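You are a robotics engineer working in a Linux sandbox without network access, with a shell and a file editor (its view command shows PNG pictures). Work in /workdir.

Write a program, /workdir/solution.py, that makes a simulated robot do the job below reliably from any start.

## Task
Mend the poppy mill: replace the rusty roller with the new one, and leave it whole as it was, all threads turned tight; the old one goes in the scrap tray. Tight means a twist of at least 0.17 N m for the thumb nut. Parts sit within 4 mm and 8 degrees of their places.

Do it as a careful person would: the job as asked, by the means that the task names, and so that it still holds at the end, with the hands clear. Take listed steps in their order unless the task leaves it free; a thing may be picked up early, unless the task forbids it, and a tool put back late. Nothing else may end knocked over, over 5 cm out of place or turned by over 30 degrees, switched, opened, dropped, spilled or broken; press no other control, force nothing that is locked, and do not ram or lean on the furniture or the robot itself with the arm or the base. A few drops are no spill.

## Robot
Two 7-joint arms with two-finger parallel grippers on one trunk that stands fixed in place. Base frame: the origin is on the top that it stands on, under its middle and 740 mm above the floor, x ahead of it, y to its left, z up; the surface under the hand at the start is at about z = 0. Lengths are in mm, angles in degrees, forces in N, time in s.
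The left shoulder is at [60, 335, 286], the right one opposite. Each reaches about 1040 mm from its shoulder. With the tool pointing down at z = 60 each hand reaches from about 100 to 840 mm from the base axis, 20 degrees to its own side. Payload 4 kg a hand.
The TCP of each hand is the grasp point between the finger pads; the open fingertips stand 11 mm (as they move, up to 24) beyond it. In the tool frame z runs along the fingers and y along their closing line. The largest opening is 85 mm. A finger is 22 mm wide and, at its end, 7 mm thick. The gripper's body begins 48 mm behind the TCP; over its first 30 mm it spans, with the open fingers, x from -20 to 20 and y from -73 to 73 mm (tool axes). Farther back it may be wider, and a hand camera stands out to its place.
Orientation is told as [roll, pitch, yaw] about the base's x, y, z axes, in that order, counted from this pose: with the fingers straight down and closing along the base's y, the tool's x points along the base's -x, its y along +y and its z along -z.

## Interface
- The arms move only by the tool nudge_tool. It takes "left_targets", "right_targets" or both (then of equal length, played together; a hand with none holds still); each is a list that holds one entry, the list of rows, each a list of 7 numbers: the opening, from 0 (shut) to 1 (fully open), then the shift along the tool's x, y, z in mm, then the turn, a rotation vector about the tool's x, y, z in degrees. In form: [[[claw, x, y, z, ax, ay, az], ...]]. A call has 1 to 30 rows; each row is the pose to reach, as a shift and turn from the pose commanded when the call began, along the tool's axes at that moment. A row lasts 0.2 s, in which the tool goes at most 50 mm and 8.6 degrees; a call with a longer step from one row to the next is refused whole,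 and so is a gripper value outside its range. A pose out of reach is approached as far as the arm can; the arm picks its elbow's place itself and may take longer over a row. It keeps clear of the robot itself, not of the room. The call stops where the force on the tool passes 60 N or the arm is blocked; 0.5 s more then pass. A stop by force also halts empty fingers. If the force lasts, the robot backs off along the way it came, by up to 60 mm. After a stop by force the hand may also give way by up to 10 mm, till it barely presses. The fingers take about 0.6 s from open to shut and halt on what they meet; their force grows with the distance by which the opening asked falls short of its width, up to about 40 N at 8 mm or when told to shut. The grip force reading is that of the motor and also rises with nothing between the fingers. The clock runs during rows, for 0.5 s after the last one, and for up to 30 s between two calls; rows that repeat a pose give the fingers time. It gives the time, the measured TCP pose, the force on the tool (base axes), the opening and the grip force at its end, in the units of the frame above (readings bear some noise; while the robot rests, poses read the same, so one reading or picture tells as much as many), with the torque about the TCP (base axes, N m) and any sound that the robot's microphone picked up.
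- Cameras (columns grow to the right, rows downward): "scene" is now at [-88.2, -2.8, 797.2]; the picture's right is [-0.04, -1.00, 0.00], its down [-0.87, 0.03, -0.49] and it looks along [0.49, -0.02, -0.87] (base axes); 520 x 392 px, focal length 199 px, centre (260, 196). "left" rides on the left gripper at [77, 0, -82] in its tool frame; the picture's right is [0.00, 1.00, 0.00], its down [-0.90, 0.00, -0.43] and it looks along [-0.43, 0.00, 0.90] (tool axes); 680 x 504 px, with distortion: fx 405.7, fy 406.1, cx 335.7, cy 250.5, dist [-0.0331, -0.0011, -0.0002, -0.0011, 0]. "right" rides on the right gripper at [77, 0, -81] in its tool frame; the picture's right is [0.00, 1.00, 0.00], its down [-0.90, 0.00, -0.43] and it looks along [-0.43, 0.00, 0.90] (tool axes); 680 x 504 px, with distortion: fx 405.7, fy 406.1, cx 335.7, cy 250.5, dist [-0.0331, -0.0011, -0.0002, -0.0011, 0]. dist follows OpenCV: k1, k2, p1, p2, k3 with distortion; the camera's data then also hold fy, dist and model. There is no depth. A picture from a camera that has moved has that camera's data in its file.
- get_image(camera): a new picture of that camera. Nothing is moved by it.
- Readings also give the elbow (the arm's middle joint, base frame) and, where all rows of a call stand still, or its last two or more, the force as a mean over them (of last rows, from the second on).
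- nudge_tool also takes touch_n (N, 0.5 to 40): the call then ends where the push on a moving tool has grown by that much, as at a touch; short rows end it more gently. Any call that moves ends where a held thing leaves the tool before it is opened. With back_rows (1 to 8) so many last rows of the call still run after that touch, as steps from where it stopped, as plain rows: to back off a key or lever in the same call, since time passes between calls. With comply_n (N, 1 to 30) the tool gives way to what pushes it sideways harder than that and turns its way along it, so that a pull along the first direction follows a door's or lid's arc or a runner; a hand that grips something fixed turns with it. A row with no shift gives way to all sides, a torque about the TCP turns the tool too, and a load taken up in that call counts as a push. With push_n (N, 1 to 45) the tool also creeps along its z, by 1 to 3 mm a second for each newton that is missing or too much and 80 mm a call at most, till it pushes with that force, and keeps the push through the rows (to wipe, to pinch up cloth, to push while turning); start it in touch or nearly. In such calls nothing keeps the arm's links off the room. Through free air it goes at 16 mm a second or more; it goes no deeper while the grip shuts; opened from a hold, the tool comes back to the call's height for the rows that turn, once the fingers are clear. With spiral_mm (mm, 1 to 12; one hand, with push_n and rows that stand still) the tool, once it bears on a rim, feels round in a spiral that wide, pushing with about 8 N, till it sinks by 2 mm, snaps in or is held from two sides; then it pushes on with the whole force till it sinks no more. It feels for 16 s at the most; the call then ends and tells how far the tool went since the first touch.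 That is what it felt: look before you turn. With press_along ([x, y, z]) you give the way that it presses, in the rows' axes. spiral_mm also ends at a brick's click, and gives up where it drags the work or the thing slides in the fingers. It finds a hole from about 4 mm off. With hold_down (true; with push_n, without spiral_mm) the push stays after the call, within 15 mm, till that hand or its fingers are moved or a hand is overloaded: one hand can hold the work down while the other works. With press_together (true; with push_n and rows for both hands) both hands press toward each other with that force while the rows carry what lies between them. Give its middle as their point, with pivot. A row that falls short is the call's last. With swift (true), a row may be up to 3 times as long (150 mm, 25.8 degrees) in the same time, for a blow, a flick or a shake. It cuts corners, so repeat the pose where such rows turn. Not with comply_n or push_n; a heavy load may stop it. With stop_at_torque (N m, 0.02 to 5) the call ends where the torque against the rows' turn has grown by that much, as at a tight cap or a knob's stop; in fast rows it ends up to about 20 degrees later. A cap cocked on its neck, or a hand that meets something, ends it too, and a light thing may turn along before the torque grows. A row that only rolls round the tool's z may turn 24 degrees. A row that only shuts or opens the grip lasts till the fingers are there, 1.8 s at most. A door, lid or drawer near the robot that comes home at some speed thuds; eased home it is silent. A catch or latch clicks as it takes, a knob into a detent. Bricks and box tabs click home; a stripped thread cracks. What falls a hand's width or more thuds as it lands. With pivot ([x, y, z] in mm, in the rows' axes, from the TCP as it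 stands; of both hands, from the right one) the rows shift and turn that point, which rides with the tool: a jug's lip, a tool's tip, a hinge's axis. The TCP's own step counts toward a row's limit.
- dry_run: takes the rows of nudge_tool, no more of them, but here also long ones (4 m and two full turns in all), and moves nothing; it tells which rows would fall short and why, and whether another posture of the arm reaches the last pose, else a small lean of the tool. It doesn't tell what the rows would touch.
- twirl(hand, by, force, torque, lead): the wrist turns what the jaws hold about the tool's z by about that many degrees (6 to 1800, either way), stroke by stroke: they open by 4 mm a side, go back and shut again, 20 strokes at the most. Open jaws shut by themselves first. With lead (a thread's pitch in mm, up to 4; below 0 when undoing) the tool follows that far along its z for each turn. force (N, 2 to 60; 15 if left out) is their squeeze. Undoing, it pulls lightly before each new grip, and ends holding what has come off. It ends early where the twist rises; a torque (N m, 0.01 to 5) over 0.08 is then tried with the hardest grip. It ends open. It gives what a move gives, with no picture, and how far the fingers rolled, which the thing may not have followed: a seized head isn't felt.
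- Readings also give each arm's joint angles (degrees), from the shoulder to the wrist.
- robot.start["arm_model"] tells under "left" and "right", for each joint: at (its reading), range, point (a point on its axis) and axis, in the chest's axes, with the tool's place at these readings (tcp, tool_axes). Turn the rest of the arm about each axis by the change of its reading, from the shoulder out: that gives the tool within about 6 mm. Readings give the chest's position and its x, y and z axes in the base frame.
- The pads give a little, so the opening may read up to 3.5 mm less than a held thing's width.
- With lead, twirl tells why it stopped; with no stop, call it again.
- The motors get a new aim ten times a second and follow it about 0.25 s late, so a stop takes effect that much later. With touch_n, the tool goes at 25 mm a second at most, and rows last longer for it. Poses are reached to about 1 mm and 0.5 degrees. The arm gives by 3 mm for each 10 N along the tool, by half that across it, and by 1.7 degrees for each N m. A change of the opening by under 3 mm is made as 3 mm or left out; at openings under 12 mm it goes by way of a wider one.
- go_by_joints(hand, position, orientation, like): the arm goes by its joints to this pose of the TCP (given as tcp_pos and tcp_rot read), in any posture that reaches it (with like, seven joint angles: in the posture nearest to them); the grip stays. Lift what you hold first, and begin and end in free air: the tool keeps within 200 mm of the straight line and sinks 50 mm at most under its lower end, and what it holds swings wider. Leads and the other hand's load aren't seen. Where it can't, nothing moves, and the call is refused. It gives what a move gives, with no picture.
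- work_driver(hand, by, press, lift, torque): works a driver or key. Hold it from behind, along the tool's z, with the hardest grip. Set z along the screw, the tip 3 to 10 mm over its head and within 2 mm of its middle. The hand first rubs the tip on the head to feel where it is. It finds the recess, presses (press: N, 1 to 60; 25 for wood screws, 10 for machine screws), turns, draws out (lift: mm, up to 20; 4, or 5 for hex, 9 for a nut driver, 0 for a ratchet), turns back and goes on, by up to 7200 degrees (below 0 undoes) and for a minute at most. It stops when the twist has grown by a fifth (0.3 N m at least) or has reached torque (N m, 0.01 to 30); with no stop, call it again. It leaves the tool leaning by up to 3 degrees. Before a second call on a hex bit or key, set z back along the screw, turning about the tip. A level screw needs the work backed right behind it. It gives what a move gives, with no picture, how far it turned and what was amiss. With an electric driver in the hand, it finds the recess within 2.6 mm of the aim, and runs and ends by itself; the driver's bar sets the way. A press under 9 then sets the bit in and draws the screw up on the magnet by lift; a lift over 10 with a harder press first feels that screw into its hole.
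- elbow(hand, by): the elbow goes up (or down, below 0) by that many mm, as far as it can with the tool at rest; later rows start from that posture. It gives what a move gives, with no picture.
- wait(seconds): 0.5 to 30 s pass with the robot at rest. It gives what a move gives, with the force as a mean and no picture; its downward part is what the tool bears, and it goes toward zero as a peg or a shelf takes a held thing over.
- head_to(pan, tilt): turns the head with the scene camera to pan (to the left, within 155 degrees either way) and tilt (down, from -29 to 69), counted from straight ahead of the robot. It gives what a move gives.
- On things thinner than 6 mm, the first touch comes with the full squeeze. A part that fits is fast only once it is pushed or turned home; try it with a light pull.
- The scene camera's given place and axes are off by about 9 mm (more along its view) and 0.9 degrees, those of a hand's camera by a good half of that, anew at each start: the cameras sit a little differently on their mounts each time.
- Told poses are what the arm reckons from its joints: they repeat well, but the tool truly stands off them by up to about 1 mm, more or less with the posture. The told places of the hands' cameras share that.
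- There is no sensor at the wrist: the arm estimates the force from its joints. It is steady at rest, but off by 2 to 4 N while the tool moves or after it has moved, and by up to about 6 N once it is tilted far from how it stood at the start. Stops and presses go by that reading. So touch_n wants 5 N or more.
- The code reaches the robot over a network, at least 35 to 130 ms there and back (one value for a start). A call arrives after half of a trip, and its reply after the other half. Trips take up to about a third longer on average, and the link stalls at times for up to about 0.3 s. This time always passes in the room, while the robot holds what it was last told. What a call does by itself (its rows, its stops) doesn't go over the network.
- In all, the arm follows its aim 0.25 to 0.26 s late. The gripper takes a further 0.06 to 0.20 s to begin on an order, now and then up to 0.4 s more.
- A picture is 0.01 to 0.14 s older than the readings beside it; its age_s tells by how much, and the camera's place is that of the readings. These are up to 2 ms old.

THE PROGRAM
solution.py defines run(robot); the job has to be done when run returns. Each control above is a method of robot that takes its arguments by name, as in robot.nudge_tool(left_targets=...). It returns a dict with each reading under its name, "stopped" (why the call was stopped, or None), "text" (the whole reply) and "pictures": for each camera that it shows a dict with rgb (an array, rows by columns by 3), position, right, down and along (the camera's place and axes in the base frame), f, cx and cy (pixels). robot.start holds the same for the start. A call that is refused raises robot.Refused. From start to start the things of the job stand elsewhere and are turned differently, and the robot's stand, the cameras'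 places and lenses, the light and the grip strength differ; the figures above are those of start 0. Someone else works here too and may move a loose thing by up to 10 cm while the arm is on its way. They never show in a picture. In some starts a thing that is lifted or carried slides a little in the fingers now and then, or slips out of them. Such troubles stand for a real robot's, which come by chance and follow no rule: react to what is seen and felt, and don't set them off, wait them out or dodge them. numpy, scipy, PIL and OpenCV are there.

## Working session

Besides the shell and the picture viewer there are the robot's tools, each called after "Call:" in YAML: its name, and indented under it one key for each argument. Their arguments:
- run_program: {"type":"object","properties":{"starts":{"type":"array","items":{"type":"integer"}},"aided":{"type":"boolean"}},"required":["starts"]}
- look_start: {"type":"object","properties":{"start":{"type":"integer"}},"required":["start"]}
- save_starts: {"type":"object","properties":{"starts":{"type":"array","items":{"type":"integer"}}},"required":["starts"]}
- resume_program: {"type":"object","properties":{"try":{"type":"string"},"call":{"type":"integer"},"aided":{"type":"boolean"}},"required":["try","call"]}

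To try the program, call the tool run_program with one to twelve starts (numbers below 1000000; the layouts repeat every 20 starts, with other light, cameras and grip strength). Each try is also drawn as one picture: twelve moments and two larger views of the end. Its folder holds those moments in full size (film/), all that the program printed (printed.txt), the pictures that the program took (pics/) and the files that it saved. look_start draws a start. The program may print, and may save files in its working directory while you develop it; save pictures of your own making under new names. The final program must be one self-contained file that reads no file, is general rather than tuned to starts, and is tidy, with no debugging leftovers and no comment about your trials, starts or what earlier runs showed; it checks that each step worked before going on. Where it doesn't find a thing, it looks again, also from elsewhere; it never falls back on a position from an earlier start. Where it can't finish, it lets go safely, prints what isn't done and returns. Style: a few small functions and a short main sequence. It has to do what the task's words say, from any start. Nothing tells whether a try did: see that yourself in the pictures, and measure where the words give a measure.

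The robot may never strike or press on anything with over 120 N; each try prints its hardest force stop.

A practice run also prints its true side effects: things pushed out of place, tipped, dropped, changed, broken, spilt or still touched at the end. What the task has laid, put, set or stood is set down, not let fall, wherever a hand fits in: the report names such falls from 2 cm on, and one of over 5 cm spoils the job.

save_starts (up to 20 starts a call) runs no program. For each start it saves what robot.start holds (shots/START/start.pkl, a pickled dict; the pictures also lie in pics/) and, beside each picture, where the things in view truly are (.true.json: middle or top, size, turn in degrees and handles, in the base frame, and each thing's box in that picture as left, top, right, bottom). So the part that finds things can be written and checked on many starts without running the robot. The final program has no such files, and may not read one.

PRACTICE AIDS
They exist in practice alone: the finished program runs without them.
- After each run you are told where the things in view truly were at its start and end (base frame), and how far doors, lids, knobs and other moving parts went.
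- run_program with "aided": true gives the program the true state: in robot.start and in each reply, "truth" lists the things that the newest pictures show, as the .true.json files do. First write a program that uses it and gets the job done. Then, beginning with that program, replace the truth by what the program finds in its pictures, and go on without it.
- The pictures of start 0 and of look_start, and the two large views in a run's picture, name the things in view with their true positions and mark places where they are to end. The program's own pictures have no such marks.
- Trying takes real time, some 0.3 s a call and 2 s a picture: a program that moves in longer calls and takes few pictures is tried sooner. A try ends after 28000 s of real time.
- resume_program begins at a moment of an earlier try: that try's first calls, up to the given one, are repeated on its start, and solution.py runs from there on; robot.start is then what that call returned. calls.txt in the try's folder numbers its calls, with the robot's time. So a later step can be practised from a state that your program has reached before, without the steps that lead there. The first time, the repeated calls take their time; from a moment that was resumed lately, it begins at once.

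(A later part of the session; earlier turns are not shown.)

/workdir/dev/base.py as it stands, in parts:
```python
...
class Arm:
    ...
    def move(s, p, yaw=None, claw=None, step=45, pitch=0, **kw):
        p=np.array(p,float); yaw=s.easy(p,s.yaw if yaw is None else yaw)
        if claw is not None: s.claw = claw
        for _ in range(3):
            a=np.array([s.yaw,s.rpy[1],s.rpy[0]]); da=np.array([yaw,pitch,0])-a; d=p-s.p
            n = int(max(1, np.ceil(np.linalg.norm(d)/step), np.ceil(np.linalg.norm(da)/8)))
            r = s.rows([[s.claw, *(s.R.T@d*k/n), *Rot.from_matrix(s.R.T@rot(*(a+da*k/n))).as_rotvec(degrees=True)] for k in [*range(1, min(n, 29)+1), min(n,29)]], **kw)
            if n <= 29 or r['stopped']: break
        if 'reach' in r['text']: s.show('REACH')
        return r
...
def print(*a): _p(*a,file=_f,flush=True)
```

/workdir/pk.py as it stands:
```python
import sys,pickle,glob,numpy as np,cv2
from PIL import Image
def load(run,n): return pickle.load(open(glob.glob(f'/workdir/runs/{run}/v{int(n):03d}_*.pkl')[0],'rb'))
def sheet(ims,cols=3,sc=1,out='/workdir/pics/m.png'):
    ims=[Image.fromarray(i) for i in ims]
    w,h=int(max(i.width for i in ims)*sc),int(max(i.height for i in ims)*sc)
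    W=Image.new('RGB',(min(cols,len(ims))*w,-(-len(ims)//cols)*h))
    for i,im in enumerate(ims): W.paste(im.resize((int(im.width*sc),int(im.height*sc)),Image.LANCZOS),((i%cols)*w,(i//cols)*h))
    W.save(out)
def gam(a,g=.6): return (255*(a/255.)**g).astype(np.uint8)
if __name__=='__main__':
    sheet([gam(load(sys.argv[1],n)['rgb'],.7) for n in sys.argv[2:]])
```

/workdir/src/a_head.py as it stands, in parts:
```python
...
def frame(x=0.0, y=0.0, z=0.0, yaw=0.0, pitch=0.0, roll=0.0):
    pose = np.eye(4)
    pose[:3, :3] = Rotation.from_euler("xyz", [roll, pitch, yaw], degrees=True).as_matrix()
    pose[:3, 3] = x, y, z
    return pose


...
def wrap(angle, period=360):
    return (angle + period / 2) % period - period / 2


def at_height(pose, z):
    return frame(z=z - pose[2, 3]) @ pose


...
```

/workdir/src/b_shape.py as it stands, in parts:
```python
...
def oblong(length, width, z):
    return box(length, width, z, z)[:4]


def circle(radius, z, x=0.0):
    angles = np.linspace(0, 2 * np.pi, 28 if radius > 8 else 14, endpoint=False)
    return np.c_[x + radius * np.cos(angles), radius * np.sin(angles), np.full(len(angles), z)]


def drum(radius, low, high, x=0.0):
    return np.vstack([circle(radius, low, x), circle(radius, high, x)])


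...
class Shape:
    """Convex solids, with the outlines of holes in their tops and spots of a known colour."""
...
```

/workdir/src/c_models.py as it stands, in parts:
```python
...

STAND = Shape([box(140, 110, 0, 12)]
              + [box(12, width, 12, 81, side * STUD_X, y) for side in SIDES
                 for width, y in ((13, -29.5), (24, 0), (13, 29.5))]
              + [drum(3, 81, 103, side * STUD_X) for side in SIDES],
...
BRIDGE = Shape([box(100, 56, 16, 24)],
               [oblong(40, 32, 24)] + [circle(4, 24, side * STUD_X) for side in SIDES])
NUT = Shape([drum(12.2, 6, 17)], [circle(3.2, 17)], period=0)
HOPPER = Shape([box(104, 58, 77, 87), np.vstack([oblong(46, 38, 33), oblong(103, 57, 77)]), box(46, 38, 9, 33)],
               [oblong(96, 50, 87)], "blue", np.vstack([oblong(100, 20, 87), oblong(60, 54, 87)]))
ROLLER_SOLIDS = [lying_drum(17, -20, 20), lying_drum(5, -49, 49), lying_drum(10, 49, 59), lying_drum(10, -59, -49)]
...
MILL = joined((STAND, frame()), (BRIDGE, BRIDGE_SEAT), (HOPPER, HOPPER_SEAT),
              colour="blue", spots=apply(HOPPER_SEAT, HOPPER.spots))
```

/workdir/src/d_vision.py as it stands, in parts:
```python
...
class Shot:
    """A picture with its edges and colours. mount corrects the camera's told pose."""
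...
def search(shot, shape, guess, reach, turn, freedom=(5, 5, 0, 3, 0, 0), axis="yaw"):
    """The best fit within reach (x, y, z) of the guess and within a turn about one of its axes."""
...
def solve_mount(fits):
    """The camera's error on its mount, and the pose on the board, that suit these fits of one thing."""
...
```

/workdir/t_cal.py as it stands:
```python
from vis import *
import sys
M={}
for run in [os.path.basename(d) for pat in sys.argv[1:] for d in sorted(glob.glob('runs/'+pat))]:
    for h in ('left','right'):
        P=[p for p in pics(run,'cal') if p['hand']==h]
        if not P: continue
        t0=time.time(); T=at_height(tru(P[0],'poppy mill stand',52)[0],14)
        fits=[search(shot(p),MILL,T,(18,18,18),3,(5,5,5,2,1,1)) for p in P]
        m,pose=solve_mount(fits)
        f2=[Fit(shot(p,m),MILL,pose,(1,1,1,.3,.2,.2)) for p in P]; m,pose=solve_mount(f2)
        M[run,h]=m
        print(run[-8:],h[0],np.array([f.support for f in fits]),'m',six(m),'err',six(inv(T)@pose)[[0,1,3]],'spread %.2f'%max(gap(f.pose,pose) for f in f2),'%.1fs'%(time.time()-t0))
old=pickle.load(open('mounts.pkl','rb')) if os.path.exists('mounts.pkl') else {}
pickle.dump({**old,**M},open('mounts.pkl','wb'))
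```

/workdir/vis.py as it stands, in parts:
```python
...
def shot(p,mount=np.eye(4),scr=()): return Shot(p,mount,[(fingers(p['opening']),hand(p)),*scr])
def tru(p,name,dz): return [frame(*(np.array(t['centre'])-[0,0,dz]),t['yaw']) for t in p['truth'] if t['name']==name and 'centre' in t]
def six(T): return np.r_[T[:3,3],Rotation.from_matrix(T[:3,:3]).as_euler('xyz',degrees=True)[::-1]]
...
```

```bash
cd /workdir; cat dev/e6.py; ls runs/008_start0 | head -100 | tr '\n' ' '; ls start0/pics; python3 - <<'E'
import pickle
s=pickle.load(open('shots/0/start.pkl','rb'))
print(s.keys()); 
for k,p in s['pictures'].items(): print(k,{a:(b if a!='rgb' else b.shape) for a,b in p.items()})
print(s['arm_model'])
E
ls shots/0 shots/0/pics; cat shots/0/pics/*scene*.true.json
```

```text
LIMIT=700
def go(s,p,yaw,pitch=0):
    az=s.mid(p)-180; tw=(yaw-az)%360-180; k=1 if s.hand=='right' else -1
    try: s.note(s.robot.go_by_joints(hand=s.hand,position=list(map(float,p)),orientation=[0,pitch,float((yaw+180)%360-180)],like=[float(k*az),20,0,105,0,55,float(k*tw)]))
    except s.robot.Refused as e: print('REFUSED',e)
    s.show('go %s %d'%(np.round(p),yaw))
def st(s,name,tag):
    t=truth(s.last,name)
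    print('ST',name,tag,s.last['time_s'],'z',s.p[2],'o',s.opening,[(np.round(s.R.T@(np.array(x['centre'])-s.p)).tolist(),round((x['yaw']-s.yaw+45)%90-45),x['tilt']) for x in t],s.last['stopped'] or '')
    return s.opening>10 and not s.last['stopped']
def cycle(s,name,z,turn,claw,P2):
    s.look('pre')
    t=truth(s.img,name)
    if not t or (name!='roller' and t[0]['tilt']>10): return False
    P,a=flat(t[0]); zz=t[0]['centre'][2]+z; yaw=s.yaw+(a+turn-s.yaw+90)%180-90
    s.move(P+Z*(zz+35),yaw,claw=claw); s.look('near'); t=truth(s.img,name)
    if not t: return False
    Q,a=flat(t[0]); yaw=s.yaw+(a+turn-s.yaw+90)%180-90
    if np.linalg.norm(Q-P)>3: print('MOVED',name,P,Q,t[0]); P=Q; s.move(P+Z*(zz+35),yaw)
    s.move(P+Z*zz,yaw); s.grip(0)
    if not st(s,name,'grip'): s.show('LOST'); s.look('lost'); return False
    P2=P if P2 is None else P2; z0=z+(31 if name=='roller' else 57.5)
    for k,q in enumerate((P+Z*(zz+15),P+Z*(zz+45),P2+Z*(zz+60)+[0,30,0],P2+Z*(zz+45),P2+Z*(z0+5))):
        s.move(q)
        if not st(s,name,k):
            s.show('LOST'); s.look('lost'); s.move(s.p+Z*60,claw=1); s.look('lost'); tr(s,name); return True
    s.look('held'); s.move(P2+Z*(z0-4),touch_n=5,step=1.5); s.grip(claw); s.move(P2+Z*(z0+80)); return True
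def run(robot):
    L, R = Arm(robot,'left'), Arm(robot,'right')
    c,th=flat(truth(robot.start,'poppy mill stand')[0]); tray,ty=flat(truth(robot.start,'scrap tray')[0]); ro,ry=flat(truth(robot.start,'roller')[0])
    go(R,[380,-450,330],-180); L.note(R.last)
    for a in (-90,0,90): go(L,c+Z*270,L.mid(c)+a); L.look('cal')
    go(L,ro+Z*280+[30,-20,0],180); L.look('rollerfar')
    go(L,ro+Z*160,L.easy(ro,ry+90,180))
    for k in range(3):
        if not cycle(L,'roller',31,90,.65,None): break
    L.move(L.p+Z*100); go(L,[380,450,300],180); R.note(L.last)
    go(R,tray+Z*280+[30,0,0],180); R.look('tray')
    for a in (-90,0,90): go(R,c+Z*270,R.mid(c)+a); R.look('cal')
    go(R,c+Z*260,th)
    for k in range(3):
        if not cycle(R,'poppy hopper',39.5,0,1,tray+[105,0,0] if k==0 else None): break
calls.txt film film.png log.txt pics printed.txt solution.py v001_cal.pkl v002_cal.pkl v003_cal.pkl v004_hopperheld.pkl v005_nuts.pkl v006_nuts.pkl v007_nutat.pkl v008_nutheld.pkl v009_nutheld.pkl v010_nutheld.pkl v011_nutheld.pkl v012_nutheld.pkl v013_nutpark.pkl v014_nuts.pkl v015_nuts.pkl v016_nutat.pkl v017_nutheld.pkl v018_nutheld.pkl v019_nutheld.pkl v020_nutheld.pkl v021_nutheld.pkl v022_nutpark.pkl v023_bridgefar.pkl v024_bridgenear.pkl v025_bridgeat.pkl v026_bridgeheld.pkl v027_bridgeheld.pkl v028_bridgepark.pkl v029_open.pkl v030_open.pkl v031_open.pkl v032_rustyat.pkl v033_rustyheld.pkl v034_tray.pkl v035_empty.pkl v036_empty.pkl v037_roller.pkl v038_roller.pkl v039_roller.pkl v040_roller.pkl v041_rollerheld.pkl v042_rollerheld.pkl v043_rollerheld.pkl v044_rollerheld.pkl v045_newin.pkl v046_bridgepfar.pkl v047_bridgepnear.pkl v048_bridgepat.pkl v049_bridgeheld.pkl v050_bridgeheld.pkl v051_bridgeheld.pkl v052_bridgeon.pkl v053_nutpfar.pkl v054_nutpnear.pkl v055_nutpat.pkl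 v056_nutheld.pkl v057_nutheld.pkl v058_nutheld.pkl v059_nutheld.pkl v060_nutheld.pkl v061_nutheld.pkl v062_nutheld.pkl v063_nutheld.pkl v064_nutheld.pkl v065_nutheld.pkl v066_nutheld.pkl v067_nutat.pkl v068_nutpfar.pkl v069_nutpnear.pkl v070_nutpat.pkl v071_nutheld.pkl v072_nutheld.pkl v073_nutheld.pkl v074_nutheld.pkl v075_nutheld.pkl v076_nutheld.pkl v077_nutheld.pkl v078_nutheld.pkl v079_nutheld.pkl v080_nutheld.pkl v081_nutat.pkl v082_hopperpfar.pkl v083_hopperpnear.pkl v084_hopperpat.pkl v085_hopperheld.pkl v086_end.pkl 000_left.json
000_left.png
000_right.json
000_right.png
000_scene.json
000_scene.png
dict_keys(['stopped', 'text', 'time_s', 'left_tcp_pos', 'left_tcp_rot', 'left_wrist_force', 'left_ft_torque', 'left_opening', 'left_gripper_force', 'left_joint angles', 'left_elbow', 'right_tcp_pos', 'right_tcp_rot', 'right_wrist_force', 'right_ft_torque', 'right_opening', 'right_gripper_force', 'right_joint angles', 'right_elbow', 'chest position', 'chest axes', 'head pan, tilt', 'pictures', 'arm_model'])
scene {'position': array([-88.2,  -2.8, 797.2]), 'right': array([-0.0381, -0.9993,  0.    ]), 'down': array([-0.8733,  0.0333, -0.4861]), 'along': array([ 0.4857, -0.0185, -0.8739]), 'f': 199.0, 'cx': 260.0, 'cy': 196.0, 'age_s': 0.033, 'rgb': (392, 520, 3)}
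right {'position': array([ 360. , -144.3,  414.7]), 'right': array([0.0012, 1.    , 0.001 ]), 'down': array([ 0.9041, -0.0015,  0.4274]), 'along': array([ 4.274e-01,  5.000e-04, -9.041e-01]), 'f': 405.7, 'cx': 335.7, 'cy': 250.5, 'fy': 406.1, 'dist': array([-0.0331, -0.0011, -0.0002, -0.0011,  0.    ]), 'model': 'radial', 'age_s': 0.03, 'rgb': (504, 680, 3)}
left {'position': array([350.2, 169.5, 386.5]), 'right': array([0.0019, 1.    , 0.001 ]), 'down': array([ 0.9031, -0.0022,  0.4296]), 'along': array([ 4.296e-01,  2.000e-04, -9.031e-01]), 'f': 405.7, 'cx': 335.7, 'cy': 250.5, 'fy': 406.1, 'dist': array([-0.0331, -0.0011, -0.0002, -0.0011,  0.    ]), 'model': 'radial', 'age_s': 0.037, 'rgb': (504, 680, 3)}
{'left': {'at': [-3.9, 16.72, -36.3, 90.61, 10.12, 76.03, 146.32], 'range': [[-175.0, 175.0], [-126.0, 126.0], [-175.0, 175.0], [2.0, 145.0], [-175.0, 175.0], [-117.0, 117.0], [-175.0, 175.0]], 'point': [[60.0, 330.0, -128.3], [59.6, 335.4, 0.0], [119.6, 345.8, 201.5], [176.7, 344.6, 404.1], [341.7, 227.0, 354.7], [427.1, 169.8, 329.1], [426.9, 169.8, 161.6]], 'axis': [[0.0, 0.0, -1.0], [-0.068, 0.9977, 0.0], [0.287, 0.0196, 0.9577], [0.5109, 0.8426, -0.1703], [0.8072, -0.5383, -0.2421], [0.5549, 0.8319, 0.0002], [-0.0005, 0.0005, -1.0]], 'slides': [False, False, False, False, False, False, False], 'tcp': [426.9, 169.8, 19.6], 'tool_axes': [[-1.0, 0.0005, 0.0005], [0.0005, 1.0, 0.0005], [-0.0005, 0.0005, -1.0]]}, 'right': {'at': [-3.76, 20.08, -42.86, 82.9, 13.51, 82.43, 140.85], 'range': [[-175.0, 175.0], [-126.0, 126.0], [-175.0, 175.0], [2.0, 145.0], [-175.0, 175.0], [-117.0, 117.0], [-175.0, 175.0]], 'point': [[60.0, -330.0, -128.3], [59.6, -335.4, 0.0], [131.3, -346.5, 197.6], [199.6, -346.3, 396.7], [356.0, -210.9, 370.3], [437.3, -144.4, 356.2], [436.7, -144.2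, 188.7]], 'axis': [[0.0, 0.0, 1.0], [0.0656, 0.9978, 0.0], [-0.3426, 0.0225, -0.9392], [-0.5894, 0.7734, 0.2335], [-0.7683, -0.6259, 0.1337], [-0.6314, 0.7755, 0.0022], [0.0029, -0.0004, 1.0]], 'slides': [False, False, False, False, False, False, False], 'tcp': [436.3, -144.2, 46.7], 'tool_axes': [[-1.0, 0.0, 0.0029], [0.0, 1.0, 0.0004], [-0.0029, 0.0004, -1.0]]}}
shots/0:
pics
start.pkl

shots/0/pics:
000_left.json
000_left.png
000_left.true.json
000_right.json
000_right.png
000_right.true.json
000_scene.json
000_scene.png
000_scene.true.json
{"time_s": 0.0, "things": [{"name": "poppy mill stand", "centre": [306.0, 30.0, 66.0], "size": [140.0, 110.0, 103.0], "yaw": -111.0, "tilt": 0, "foot_top_z": [14.0, 117.0], "box": [233, 192, 271, 221]}, {"name": "crank roller", "centre": [315.0, 3.0, 64.0], "size": [163.0, 34.0, 59.0], "yaw": -111.0, "tilt": 0, "foot_top_z": [34.0, 93.0], "box": [263, 196, 276, 207]}, {"name": "roller", "centre": [374.0, 234.0, 31.0], "size": [118.0, 34.0, 34.0], "yaw": -101.0, "tilt": 0, "foot_top_z": [14.0, 48.0], "box": [193, 188, 219, 197]}, {"name": "bearing bridge", "centre": [306.0, 30.0, 94.0], "size": [100.0, 56.0, 24.0], "yaw": -111.0, "tilt": 0, "foot_top_z": [82.0, 106.0], "box": [237, 192, 265, 206]}, {"name": "poppy hopper", "centre": [306.0, 30.0, 141.0], "size": [104.0, 58.0, 87.0], "yaw": -111.0, "tilt": 0, "foot_top_z": [97.0, 184.0], "box": [233, 175, 265, 201]}, {"name": "thumb nut", "centre": [321.0, 69.0, 114.0], "size": [25.0, 25.0, 17.0], "yaw": -111.0, "tilt": 0, "foot_top_z": [106.0, 123.0]}, {"name": "rusty roller", "centre": [290.0, 36.0, 76.0], "size": [118.0, 34.0, 34.0], "yaw": -111.0, "tilt": 0, "foot_top_z": [59.0, 93.0], "box": [236, 197, 264, 209]}, {"name": "scrap tray", "top": [303.0, -277.0, 18.0], "size": [148.0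, 78.0], "yaw": -90.0}, {"name": "poppy mill leaflet", "centre": [585.0, -50.0, 133.0], "size": [420.0, 193.0, 265.0], "yaw": -90.0, "tilt": 0, "foot_top_z": [0.0, 265.0], "box": [216, 105, 317, 175]}, {"name": "scrap tray", "centre": [303.0, -277.0, 25.0], "size": [160.0, 90.0, 22.0], "yaw": -90.0, "tilt": 0, "foot_top_z": [14.0, 36.0], "box": [303, 191, 343, 213]}, {"name": "poppy mill board", "centre": [301.0, -12.0, 17.0], "size": [820.0, 330.0, 34.0], "yaw": -90.0, "tilt": 0, "foot_top_z": [0.0, 34.0], "box": [163, 172, 362, 249]}]}
```

```bash
cd /workdir; python3 - <<'E'
import pickle
from pk import *
ims=[]
for n in (0,5):
    s=pickle.load(open(f'shots/{n}/start.pkl','rb'))
    ims+=[s['pictures'][k]['rgb'] for k in ('scene','left','right')]
sheet(ims,3,.9)
E
```

```text
(no output)
```

View /workdir/pics/m.png

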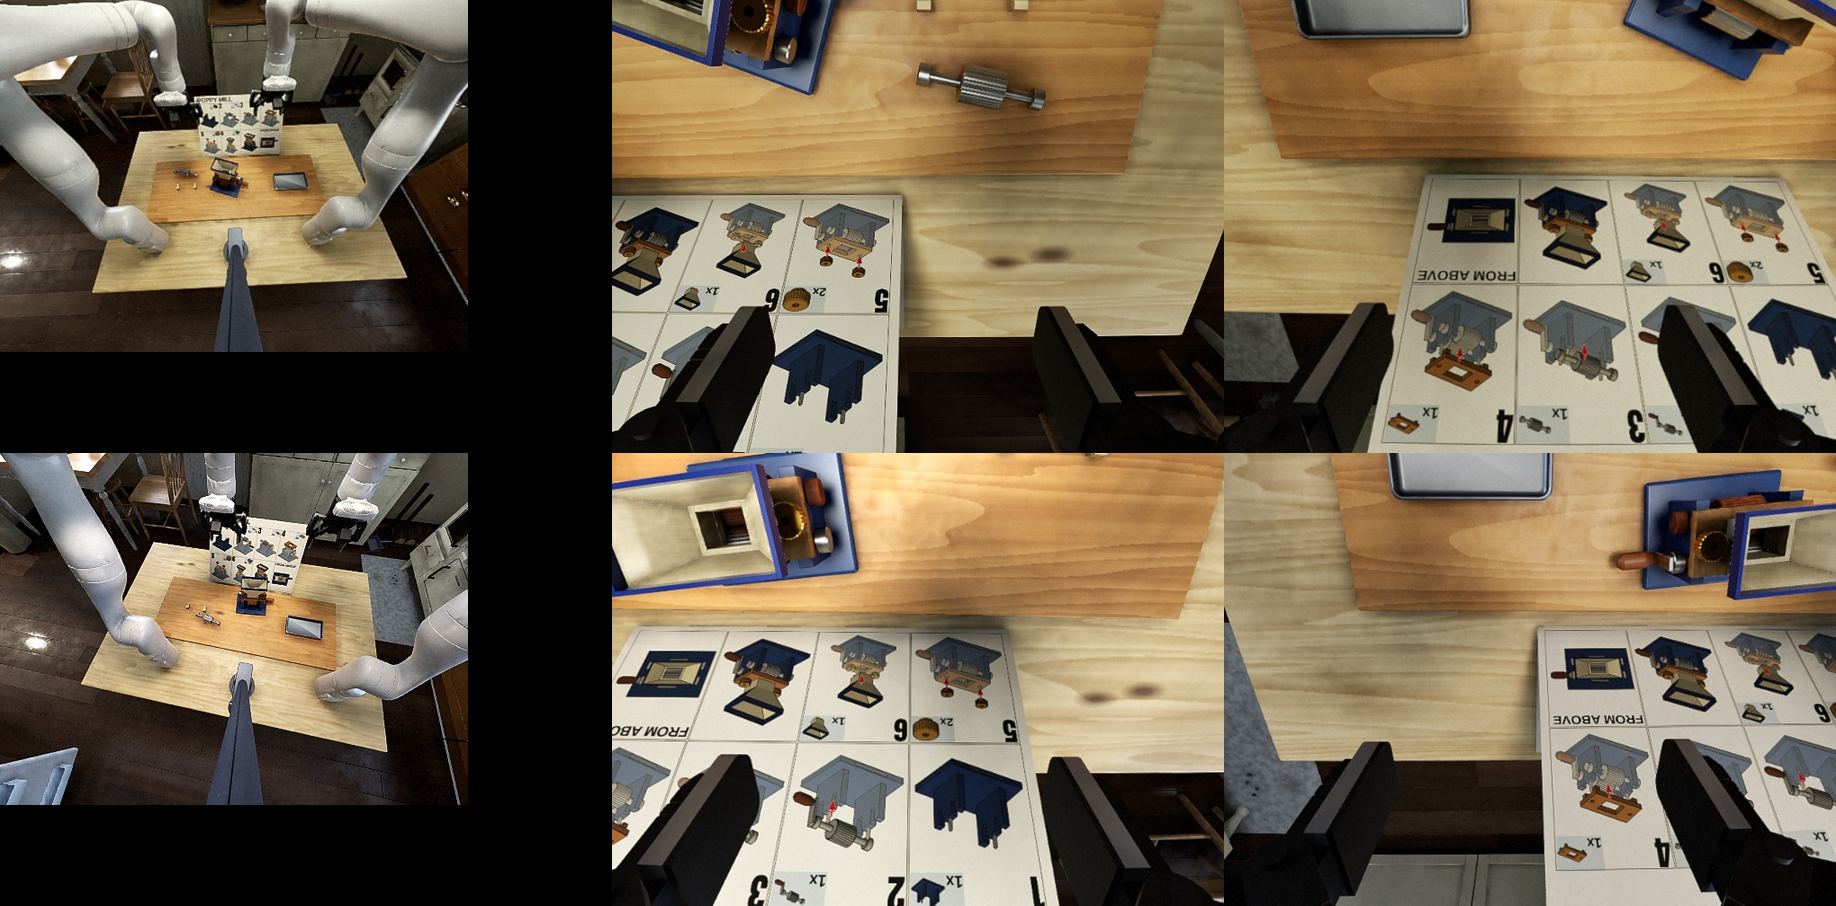

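```bash
cd /workdir; python3 - <<'E'
s=open('src/c_models.py').read()
s=s.replace("box(140, 110, 0, 12)","box(140.5, 110.3, 0, 11)").replace("box(12, width, 12, 81, side","box(12, width, 11, 81.5, side").replace("((13, -29.5), (24, 0), (13, 29.5))","((12.7, -29.6), (24.5, 0), (12.7, 29.6))")
s=s.replace("circle(4, 24,","circle(3.6, 24,").replace("drum(12.2, 6, 17)], [circle(3.2, 17)]","drum(12.3, 6.5, 17)], [circle(3, 17)]").replace("oblong(96, 50, 87)","oblong(97.7, 51.4, 87)").replace("box(104, 58, 77, 87)","box(104, 58, 76, 87)").replace("oblong(103, 57, 77)","oblong(103, 57, 76)")
open('src/c_models.py','w').write(s)
s=open('t_cal.py').read()
s=s.replace("        f2=[Fit(shot(p,m),MILL,pose,(1,1,1,.3,.2,.2)) for p in P]; m,pose=solve_mount(f2)","""        for _ in range(3):
            f2=[Fit(shot(p,m),MILL,pose,(2,2,2,.5,.3,.3)) for p in P]; m,pose=solve_mount(f2)""").replace("np.array([f.support for f in fits])","np.array([f.support for f in fits+f2])")
open('t_cal.py','w').write(s)
E
(python3 t_cal.py '007*' '008*' '009_start10[3-5]' > /tmp/a.txt &  sleep 1; python3 t_cal.py '009_start10[6-9]' '009_start11*' >/tmp/b.txt; wait); cat /tmp/a.txt /tmp/b.txt
```

```text
7_start1 l [0.78 0.7  0.78 0.78 0.7  0.77] m [ 0.75  1.53  1.1  -0.07 -0.01  0.  ] err [ 0.07 -0.82  0.59] spread 0.49 3.4s
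7_start1 r [0.78 0.88 0.82 0.78 0.88 0.82] m [-2.07 -2.44  0.42 -0.13 -0.17  0.5 ] err [ 0.31 -0.87  0.33] spread 0.51 3.0s
_start14 l [0.87 0.77 0.8  0.87 0.77 0.8 ] m [-1.01  2.56  0.77 -0.19 -0.54 -0.13] err [-0.96 -1.09  0.57] spread 0.61 3.1s
_start14 r [0.76 0.77 0.78 0.76 0.77 0.78] m [ 0.7   1.74 -6.95  0.13  0.27  0.25] err [-0.12 -0.74  0.52] spread 0.32 3.1s
_start18 l [0.87 0.76 0.87 0.87 0.76 0.87] m [-1.74 -0.91  1.64  0.07 -0.11  0.38] err [-1.07 -0.    0.5 ] spread 0.45 3.0s
_start18 r [0.79 0.82 0.77 0.79 0.82 0.77] m [-1.57 -1.67  0.11  0.16  0.26  0.6 ] err [-0.79 -0.97  0.14] spread 0.47 3.0s
7_start2 l [0.89 0.77 0.83 0.89 0.77 0.83] m [3.79 5.58 1.36 0.03 0.18 0.26] err [-0.18  0.03 -0.15] spread 0.23 3.0s
7_start2 r [0.81 0.87 0.8  0.81 0.87 0.8 ] m [ 2.55  0.01  2.19 -0.32 -0.11  0.06] err [ 0.1  -0.27 -0.02] spread 0.44 3.0s
8_start0 r [0.85 0.77 0.72 0.85 0.77 0.72] m [-0.66 -0.72  1.87  0.13  0.23  0.21] err [ 0.51 -0.42 -0.33] spread 0.93 3.0s
_start15 r [0.78 0.78 0.64 0.78 0.78 0.65] m [-1.42  1.01 -1.03  0.09  0.26 -0.22] err [ 0.51  0.08 -0.94] spread 0.60 3.2s
8_start2 r [0.91 0.84 0.73 0.91 0.84 0.73] m [ 2.38 -0.44  2.   -0.3  -0.09 -0.07] err [ 0.19 -0.24 -0.08] spread 0.39 3.0s
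8_start7 r [0.85 0.8  0.71 0.85 0.81 0.71] m [ 3.07 -0.76 17.42  0.15  0.46  0.49] err [-0.13  0.13 -0.15] spread 0.53 3.2s
start103 l [0.78 0.75 0.77 0.78 0.75 0.77] m [0.47 0.78 1.66 0.08 0.01 0.27] err [-0.83  0.38 -0.02] spread 0.37 3.1s
start103 r [0.83 0.81 0.8  0.83 0.81 0.8 ] m [-0.57 -0.61 14.48  0.01 -0.19  0.8 ] err [-0.77  0.04 -0.19] spread 0.32 3.0s
start104 l [0.82 0.83 0.73 0.82 0.83 0.79] m [-5.17  2.34  0.39  0.26  0.34 -0.3 ] err [-0.33  0.11  0.04] spread 0.60 3.2s
start104 r [0.82 0.83 0.85 0.82 0.83 0.85] m [ 1.1   0.55  9.14  0.21  0.56 -0.19] err [0.6  0.37 0.26] spread 0.39 3.1s
start105 l [0.83 0.78 0.87 0.83 0.78 0.87] m [ 3.09  4.78 -9.6  -0.01  0.21 -0.41] err [-0.12 -0.58  0.63] spread 0.38 3.0s
start105 r [0.81 0.83 0.8  0.81 0.82 0.8 ] m [ 2.99  6.93 -0.2  -0.21 -0.13 -0.06] err [ 0.45 -0.26 -0.16] spread 0.42 3.0s
start106 l [0.83 0.8  0.8  0.83 0.79 0.8 ] m [ 3.65  2.46  0.66  0.02  0.18 -0.28] err [-0.22  0.71  0.28] spread 0.47 3.6s
start106 r [0.82 0.82 0.86 0.82 0.81 0.86] m [ 1.24  2.46 -4.17 -0.12  0.11  0.33] err [-0.87  0.54  0.25] spread 0.36 3.1s
start108 l [0.78 0.82 0.81 0.78 0.82 0.81] m [ 3.08  3.35 -0.17  0.04  0.19  0.18] err [-0.44 -1.46  0.53] spread 0.40 3.2s
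start108 r [0.81 0.83 0.82 0.81 0.83 0.82] m [-3.07  4.79 -1.53  0.22  0.17 -0.06] err [ 0.15 -0.4   0.13] spread 0.33 3.3s
start109 l [0.79 0.82 0.75 0.79 0.82 0.75] m [-1.27 -2.64 -5.28  0.24  0.15  0.37] err [ 0.83 -0.25 -0.21] spread 0.61 3.3s
start109 r [0.78 0.73 0.85 0.78 0.71 0.85] m [-1.92  4.63  3.93  0.18  0.16  0.32] err [-0.4   0.74 -0.23] spread 0.49 3.1s
start110 l [0.85 0.79 0.83 0.85 0.79 0.83] m [-3.19 -0.33  3.43  0.2   0.26  0.38] err [-0.46 -0.82 -0.12] spread 0.34 3.1s
start110 r [0.75 0.84 0.76 0.75 0.84 0.77] m [ -2.6   -2.97 -14.26   0.08  -0.04   0.22] err [-0.43 -1.4  -0.29] spread 0.53 2.9s
start111 l [0.78 0.74 0.77 0.78 0.74 0.77] m [ 3.01  0.26 -1.8   0.04  0.06  0.23] err [1.09 0.24 0.28] spread 0.20 3.1s
start111 r [0.71 0.79 0.79 0.71 0.79 0.78] m [ 3.97 -5.5  -1.23 -0.08 -0.07  0.19] err [ 1.16  0.48 -0.44] spread 0.44 3.1s
start112 l [0.86 0.79 0.79 0.86 0.79 0.79] m [-1.6   3.54 -1.59  0.11  0.36 -0.07] err [-0.68 -0.43 -0.44] spread 0.88 3.1s
start112 r [0.73 0.82 0.78 0.74 0.82 0.78] m [ 6.1  -0.07  0.26 -0.18 -0.03  0.19] err [-0.29 -0.27  0.68] spread 0.52 3.1s
start113 l [0.88 0.79 0.84 0.88 0.79 0.84] m [-1.67  3.02 -3.65  0.   -0.03  0.2 ] err [ 1.01 -0.04 -1.02] spread 0.29 3.1s
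start113 r [0.78 0.74 0.76 0.78 0.74 0.76] m [-0.7  -1.23 -6.22 -0.13 -0.35  0.05] err [ 0.44  0.09 -0.6 ] spread 0.62 3.3s
start116 l [0.72 0.74 0.69 0.71 0.74 0.69] m [-5.45 -4.01  7.21  0.    0.    0.21] err [ 0.5  -0.79  0.58] spread 0.96 3.4s
start116 r [0.83 0.85 0.85 0.83 0.85 0.85] m [ 3.46  3.81 -3.1  -0.2   0.13 -0.04] err [ 0.46 -0.14  0.46] spread 0.49 3.2s
start117 l [0.85 0.76 0.82 0.85 0.76 0.82] m [-1.51 -0.23 -6.97 -0.12 -0.56 -0.13] err [ 0.24  1.25 -0.16] spread 0.32 3.2s
start117 r [0.76 0.81 0.78 0.76 0.81 0.78] m [-1.55  4.48 -3.59  0.27  0.42 -0.01] err [-0.06 -0.17  0.07] spread 0.71 3.1s
```

```bash
cd /workdir; python3 -c "
import pickle; print(len(pickle.load(open('mounts.pkl','rb'))))"; python3 - <<'E'
import pickle
from pk import *
ims=[]
for n in range(20):
    s=pickle.load(open(f'shots/{n}/start.pkl','rb'))
    ims.append(s['pictures']['scene']['rgb'][70:310,110:410]); print(n,s['head pan, tilt'],s['pictures']['scene']['position'],s['left_tcp_pos'],s['right_tcp_pos'])
sheet(ims,5,1.28)
E
```

```text
36
0 [-2.2, 60.9] [-88.2  -2.8 797.2] [426.7, 169.9, 305.4] [436.4, -144.2, 332.4]
1 [-7.4, 59.5] [-86.9  -9.6 798.9] [368.1, 77.0, 391.2] [337.3, -166.1, 406.3]
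2 [-11.6, 62.4] [-91.7 -14.  795.2] [536.5, 85.9, 324.3] [363.5, -282.0, 365.5]
3 [-2.4, 59.2] [-85.9  -3.1 799.3] [452.6, 80.7, 323.8] [450.0, -306.1, 321.6]
4 [-3.3, 57.5] [-83.8  -4.4 801.5] [367.1, 81.4, 349.6] [410.8, -207.1, 370.6]
5 [11.1, 66.7] [-97.5  12.2 790.3] [434.8, 149.7, 323.3] [425.0, -175.0, 356.3]
6 [-10.0, 68.8] [-100.3  -10.5  788.1] [441.1, 129.8, 310.6] [330.2, -180.8, 395.1]
7 [-5.9, 63.7] [-92.4  -6.9 793.8] [344.8, 150.6, 394.8] [336.4, -169.5, 411.4]
8 [4.1, 62.9] [-91.    4.9 794.8] [336.6, 167.4, 400.7] [341.2, -157.7, 400.7]
9 [-2.7, 59.3] [-86.2  -3.5 799.1] [457.7, 45.7, 408.2] [344.5, -303.9, 397.4]
10 [-12.5, 56.4] [-81.9 -17.3 799.5] [368.8, 77.1, 341.7] [403.9, -221.5, 380.3]
11 [3.2, 61.1] [-88.5   4.  797. ] [368.9, 74.6, 392.7] [455.5, -296.6, 361.8]
12 [4.1, 68.8] [-99.7   4.3 788.1] [426.7, 171.2, 344.4] [405.1, -218.4, 360.4]
13 [13.4, 61.0] [-90.3  16.6 797. ] [433.2, 465.7, 393.6] [376.3, -1.8, 326.0]
14 [-2.4, 61.7] [-89.4  -3.  796.1] [360.2, 107.1, 402.8] [464.9, -281.4, 343.9]
15 [7.3, 62.3] [-90.6   8.9 795.4] [387.0, 249.4, 307.2] [371.6, -62.4, 312.1]
16 [-13.6, 62.3] [-92.1 -16.5 795.3] [540.6, 54.3, 344.0] [343.5, -304.6, 391.7]
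17 [-8.4, 58.8] [-86.2 -11.  799.8] [460.0, -0.3, 406.9] [436.3, -469.8, 398.1]
18 [-0.6, 64.6] [-9.330e+01 -7.000e-01  7.927e+02] [543.5, -10.7, 283.9] [329.9, -319.8, 374.5]
19 [-2.5, 56.2] [-82.1  -3.4 803.3] [347.7, 144.3, 385.7] [445.6, -112.4, 329.8]
```

View /workdir/pics/m.png

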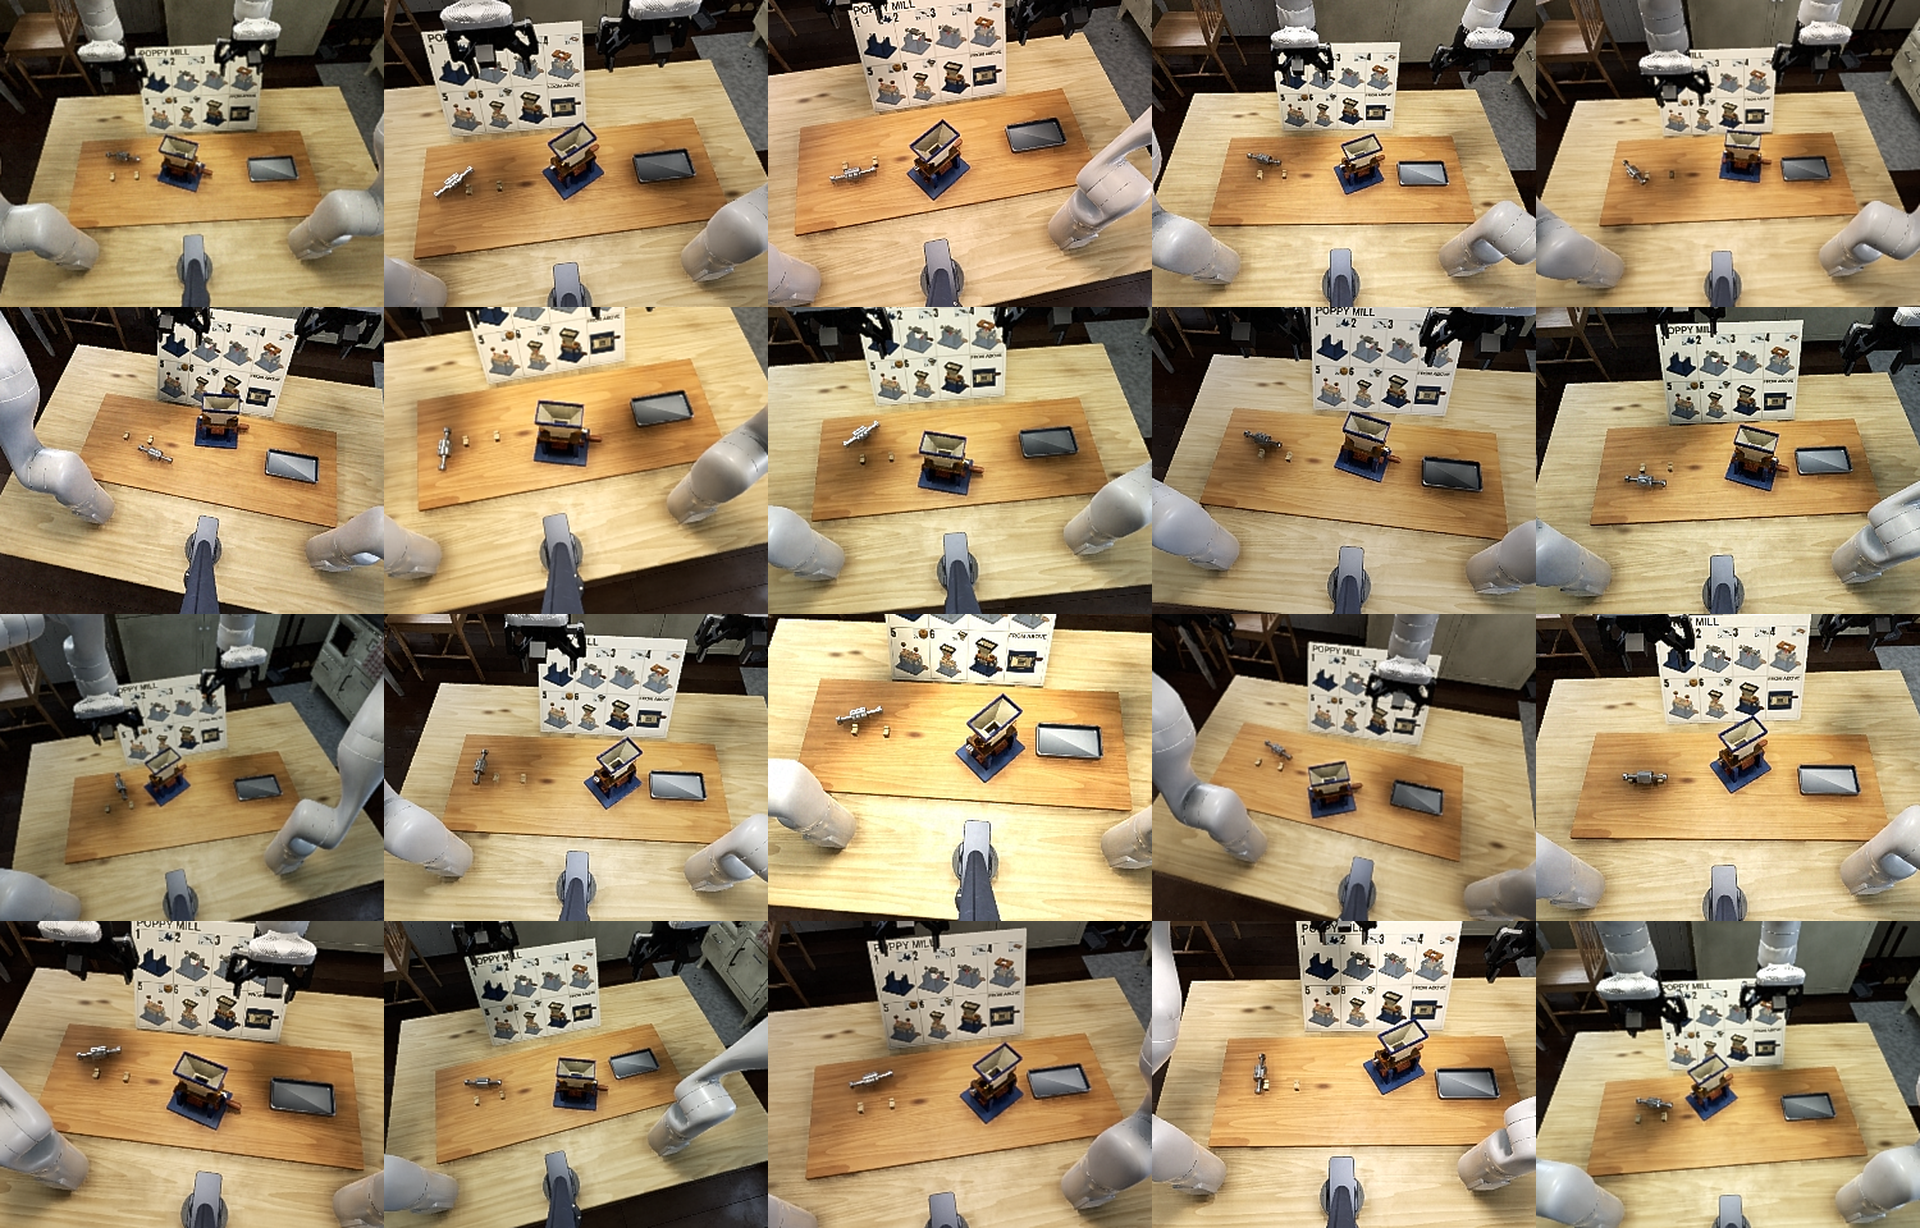

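```bash
cd /workdir; cat > t_scene.py <<'E'
from vis import *
import json,sys
from PIL import Image
BOARD=Shape([box(820,330,0,14)])
def scenes():
    for n in range(20):
        p=pickle.load(open(f'shots/{n}/start.pkl','rb'))['pictures']['scene']; p['truth']=json.load(open(f'shots/{n}/pics/000_scene.true.json'))['things']; yield n,p
for n,p in scenes():
    s=Shot(p,np.eye(4)); out=[]
    for shape,name,z in ((BOARD,'poppy mill board',0),(MILL,'poppy mill stand',14),(TRAY,'scrap tray',14),(NEW_ROLLER,'roller',31)):
        t0=time.time(); T=at_height(tru(p,name,0)[0],z)
        f=search(s,shape,frame(350,0,z,-90),(200,250 if shape is BOARD else 500,0),90,(10,10,0,3,0,0))
        e=six(inv(T)@f.pose); out.append('%.2f %3d %3d %.1fs'%(f.support,norm(e[:2]),wrap(e[3],180),time.time()-t0))
    print(n,' | '.join(out))
E
python3 t_scene.py
```

```text
0 0.56 242 -85 0.6s | 0.18  45  13 0.3s | 0.96   9   0 0.8s | 0.68 492  -4 1.5s
1 0.71  11   0 0.6s | 0.22  90 -14 0.9s | 0.91   4   0 0.9s | 0.56 407 -41 1.5s
2 0.89  10   0 0.6s | 0.22  57  -2 0.5s | 0.90  10  -1 0.8s | 0.52 245  23 1.3s
3 0.84  10   0 0.6s | 0.27  92 -12 0.5s | 0.91  15   1 0.8s | 0.52 296 -59 1.4s
4 0.96  13   0 0.5s | 0.24  99  -3 0.7s | 0.94   6  -1 0.8s | 0.76  16  -1 1.4s
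5 0.88   7   0 0.6s | 0.20 100  -6 0.5s | 0.95   6   0 0.8s | 0.64   5   0 1.5s
6 0.72  17   1 0.6s | 0.10  77  20 0.3s | 0.87  26   0 0.8s | 0.63  23   2 1.3s
7 0.72  18   0 0.5s | 0.14  85  18 0.3s | 0.92   9  -1 0.8s | 0.53 273 -42 1.4s
8 0.75   6   0 0.6s | 0.24   0   5 0.7s | 0.93  11  -1 0.9s | 0.70   2   2 1.6s
9 0.91  26   0 0.5s | 0.32  74  16 0.7s | 0.94  24   0 1.0s | 0.66  27   0 1.6s
10 0.52 155   0 0.6s | 0.24  95 -13 0.5s | 0.89  10   0 0.9s | 0.73   2   1 1.6s
11 0.85  22   0 0.6s | 0.20  81   0 0.7s | 0.91  21   0 0.9s | 0.65  22  -1 1.5s
12 0.71  25   0 0.6s | 0.18  78 -12 0.6s | 0.90  19   0 0.9s | 0.57 385  19 1.5s
13 0.56 283 -89 0.6s | 0.07 176 -21 0.3s | 0.97  17   1 0.8s | 0.70  18   0 1.4s
14 0.69  13   0 0.6s | 0.22  99 -12 1.0s | 0.89  14   0 0.9s | 0.62   9   1 1.6s
15 0.72  20   0 0.6s | 0.11  87  22 0.4s | 0.95  14   0 0.8s | 0.57 292 -27 1.4s
16 0.76  18   0 0.6s | 0.09 115  18 0.3s | 0.96   8   0 0.8s | 0.65  11   0 1.4s
17 0.89   8   0 0.6s | 0.19  81 -12 0.5s | 0.91  12   0 0.8s | 0.61 360  13 1.4s
18 0.68  24   0 0.5s | 0.21  92   2 0.7s | 0.91  29   0 0.9s | 0.65  23   0 1.6s
19 0.91  24   0 0.6s | 0.21 109 -17 0.7s | 0.93  23   0 0.9s | 0.57 227  40 1.4s
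```

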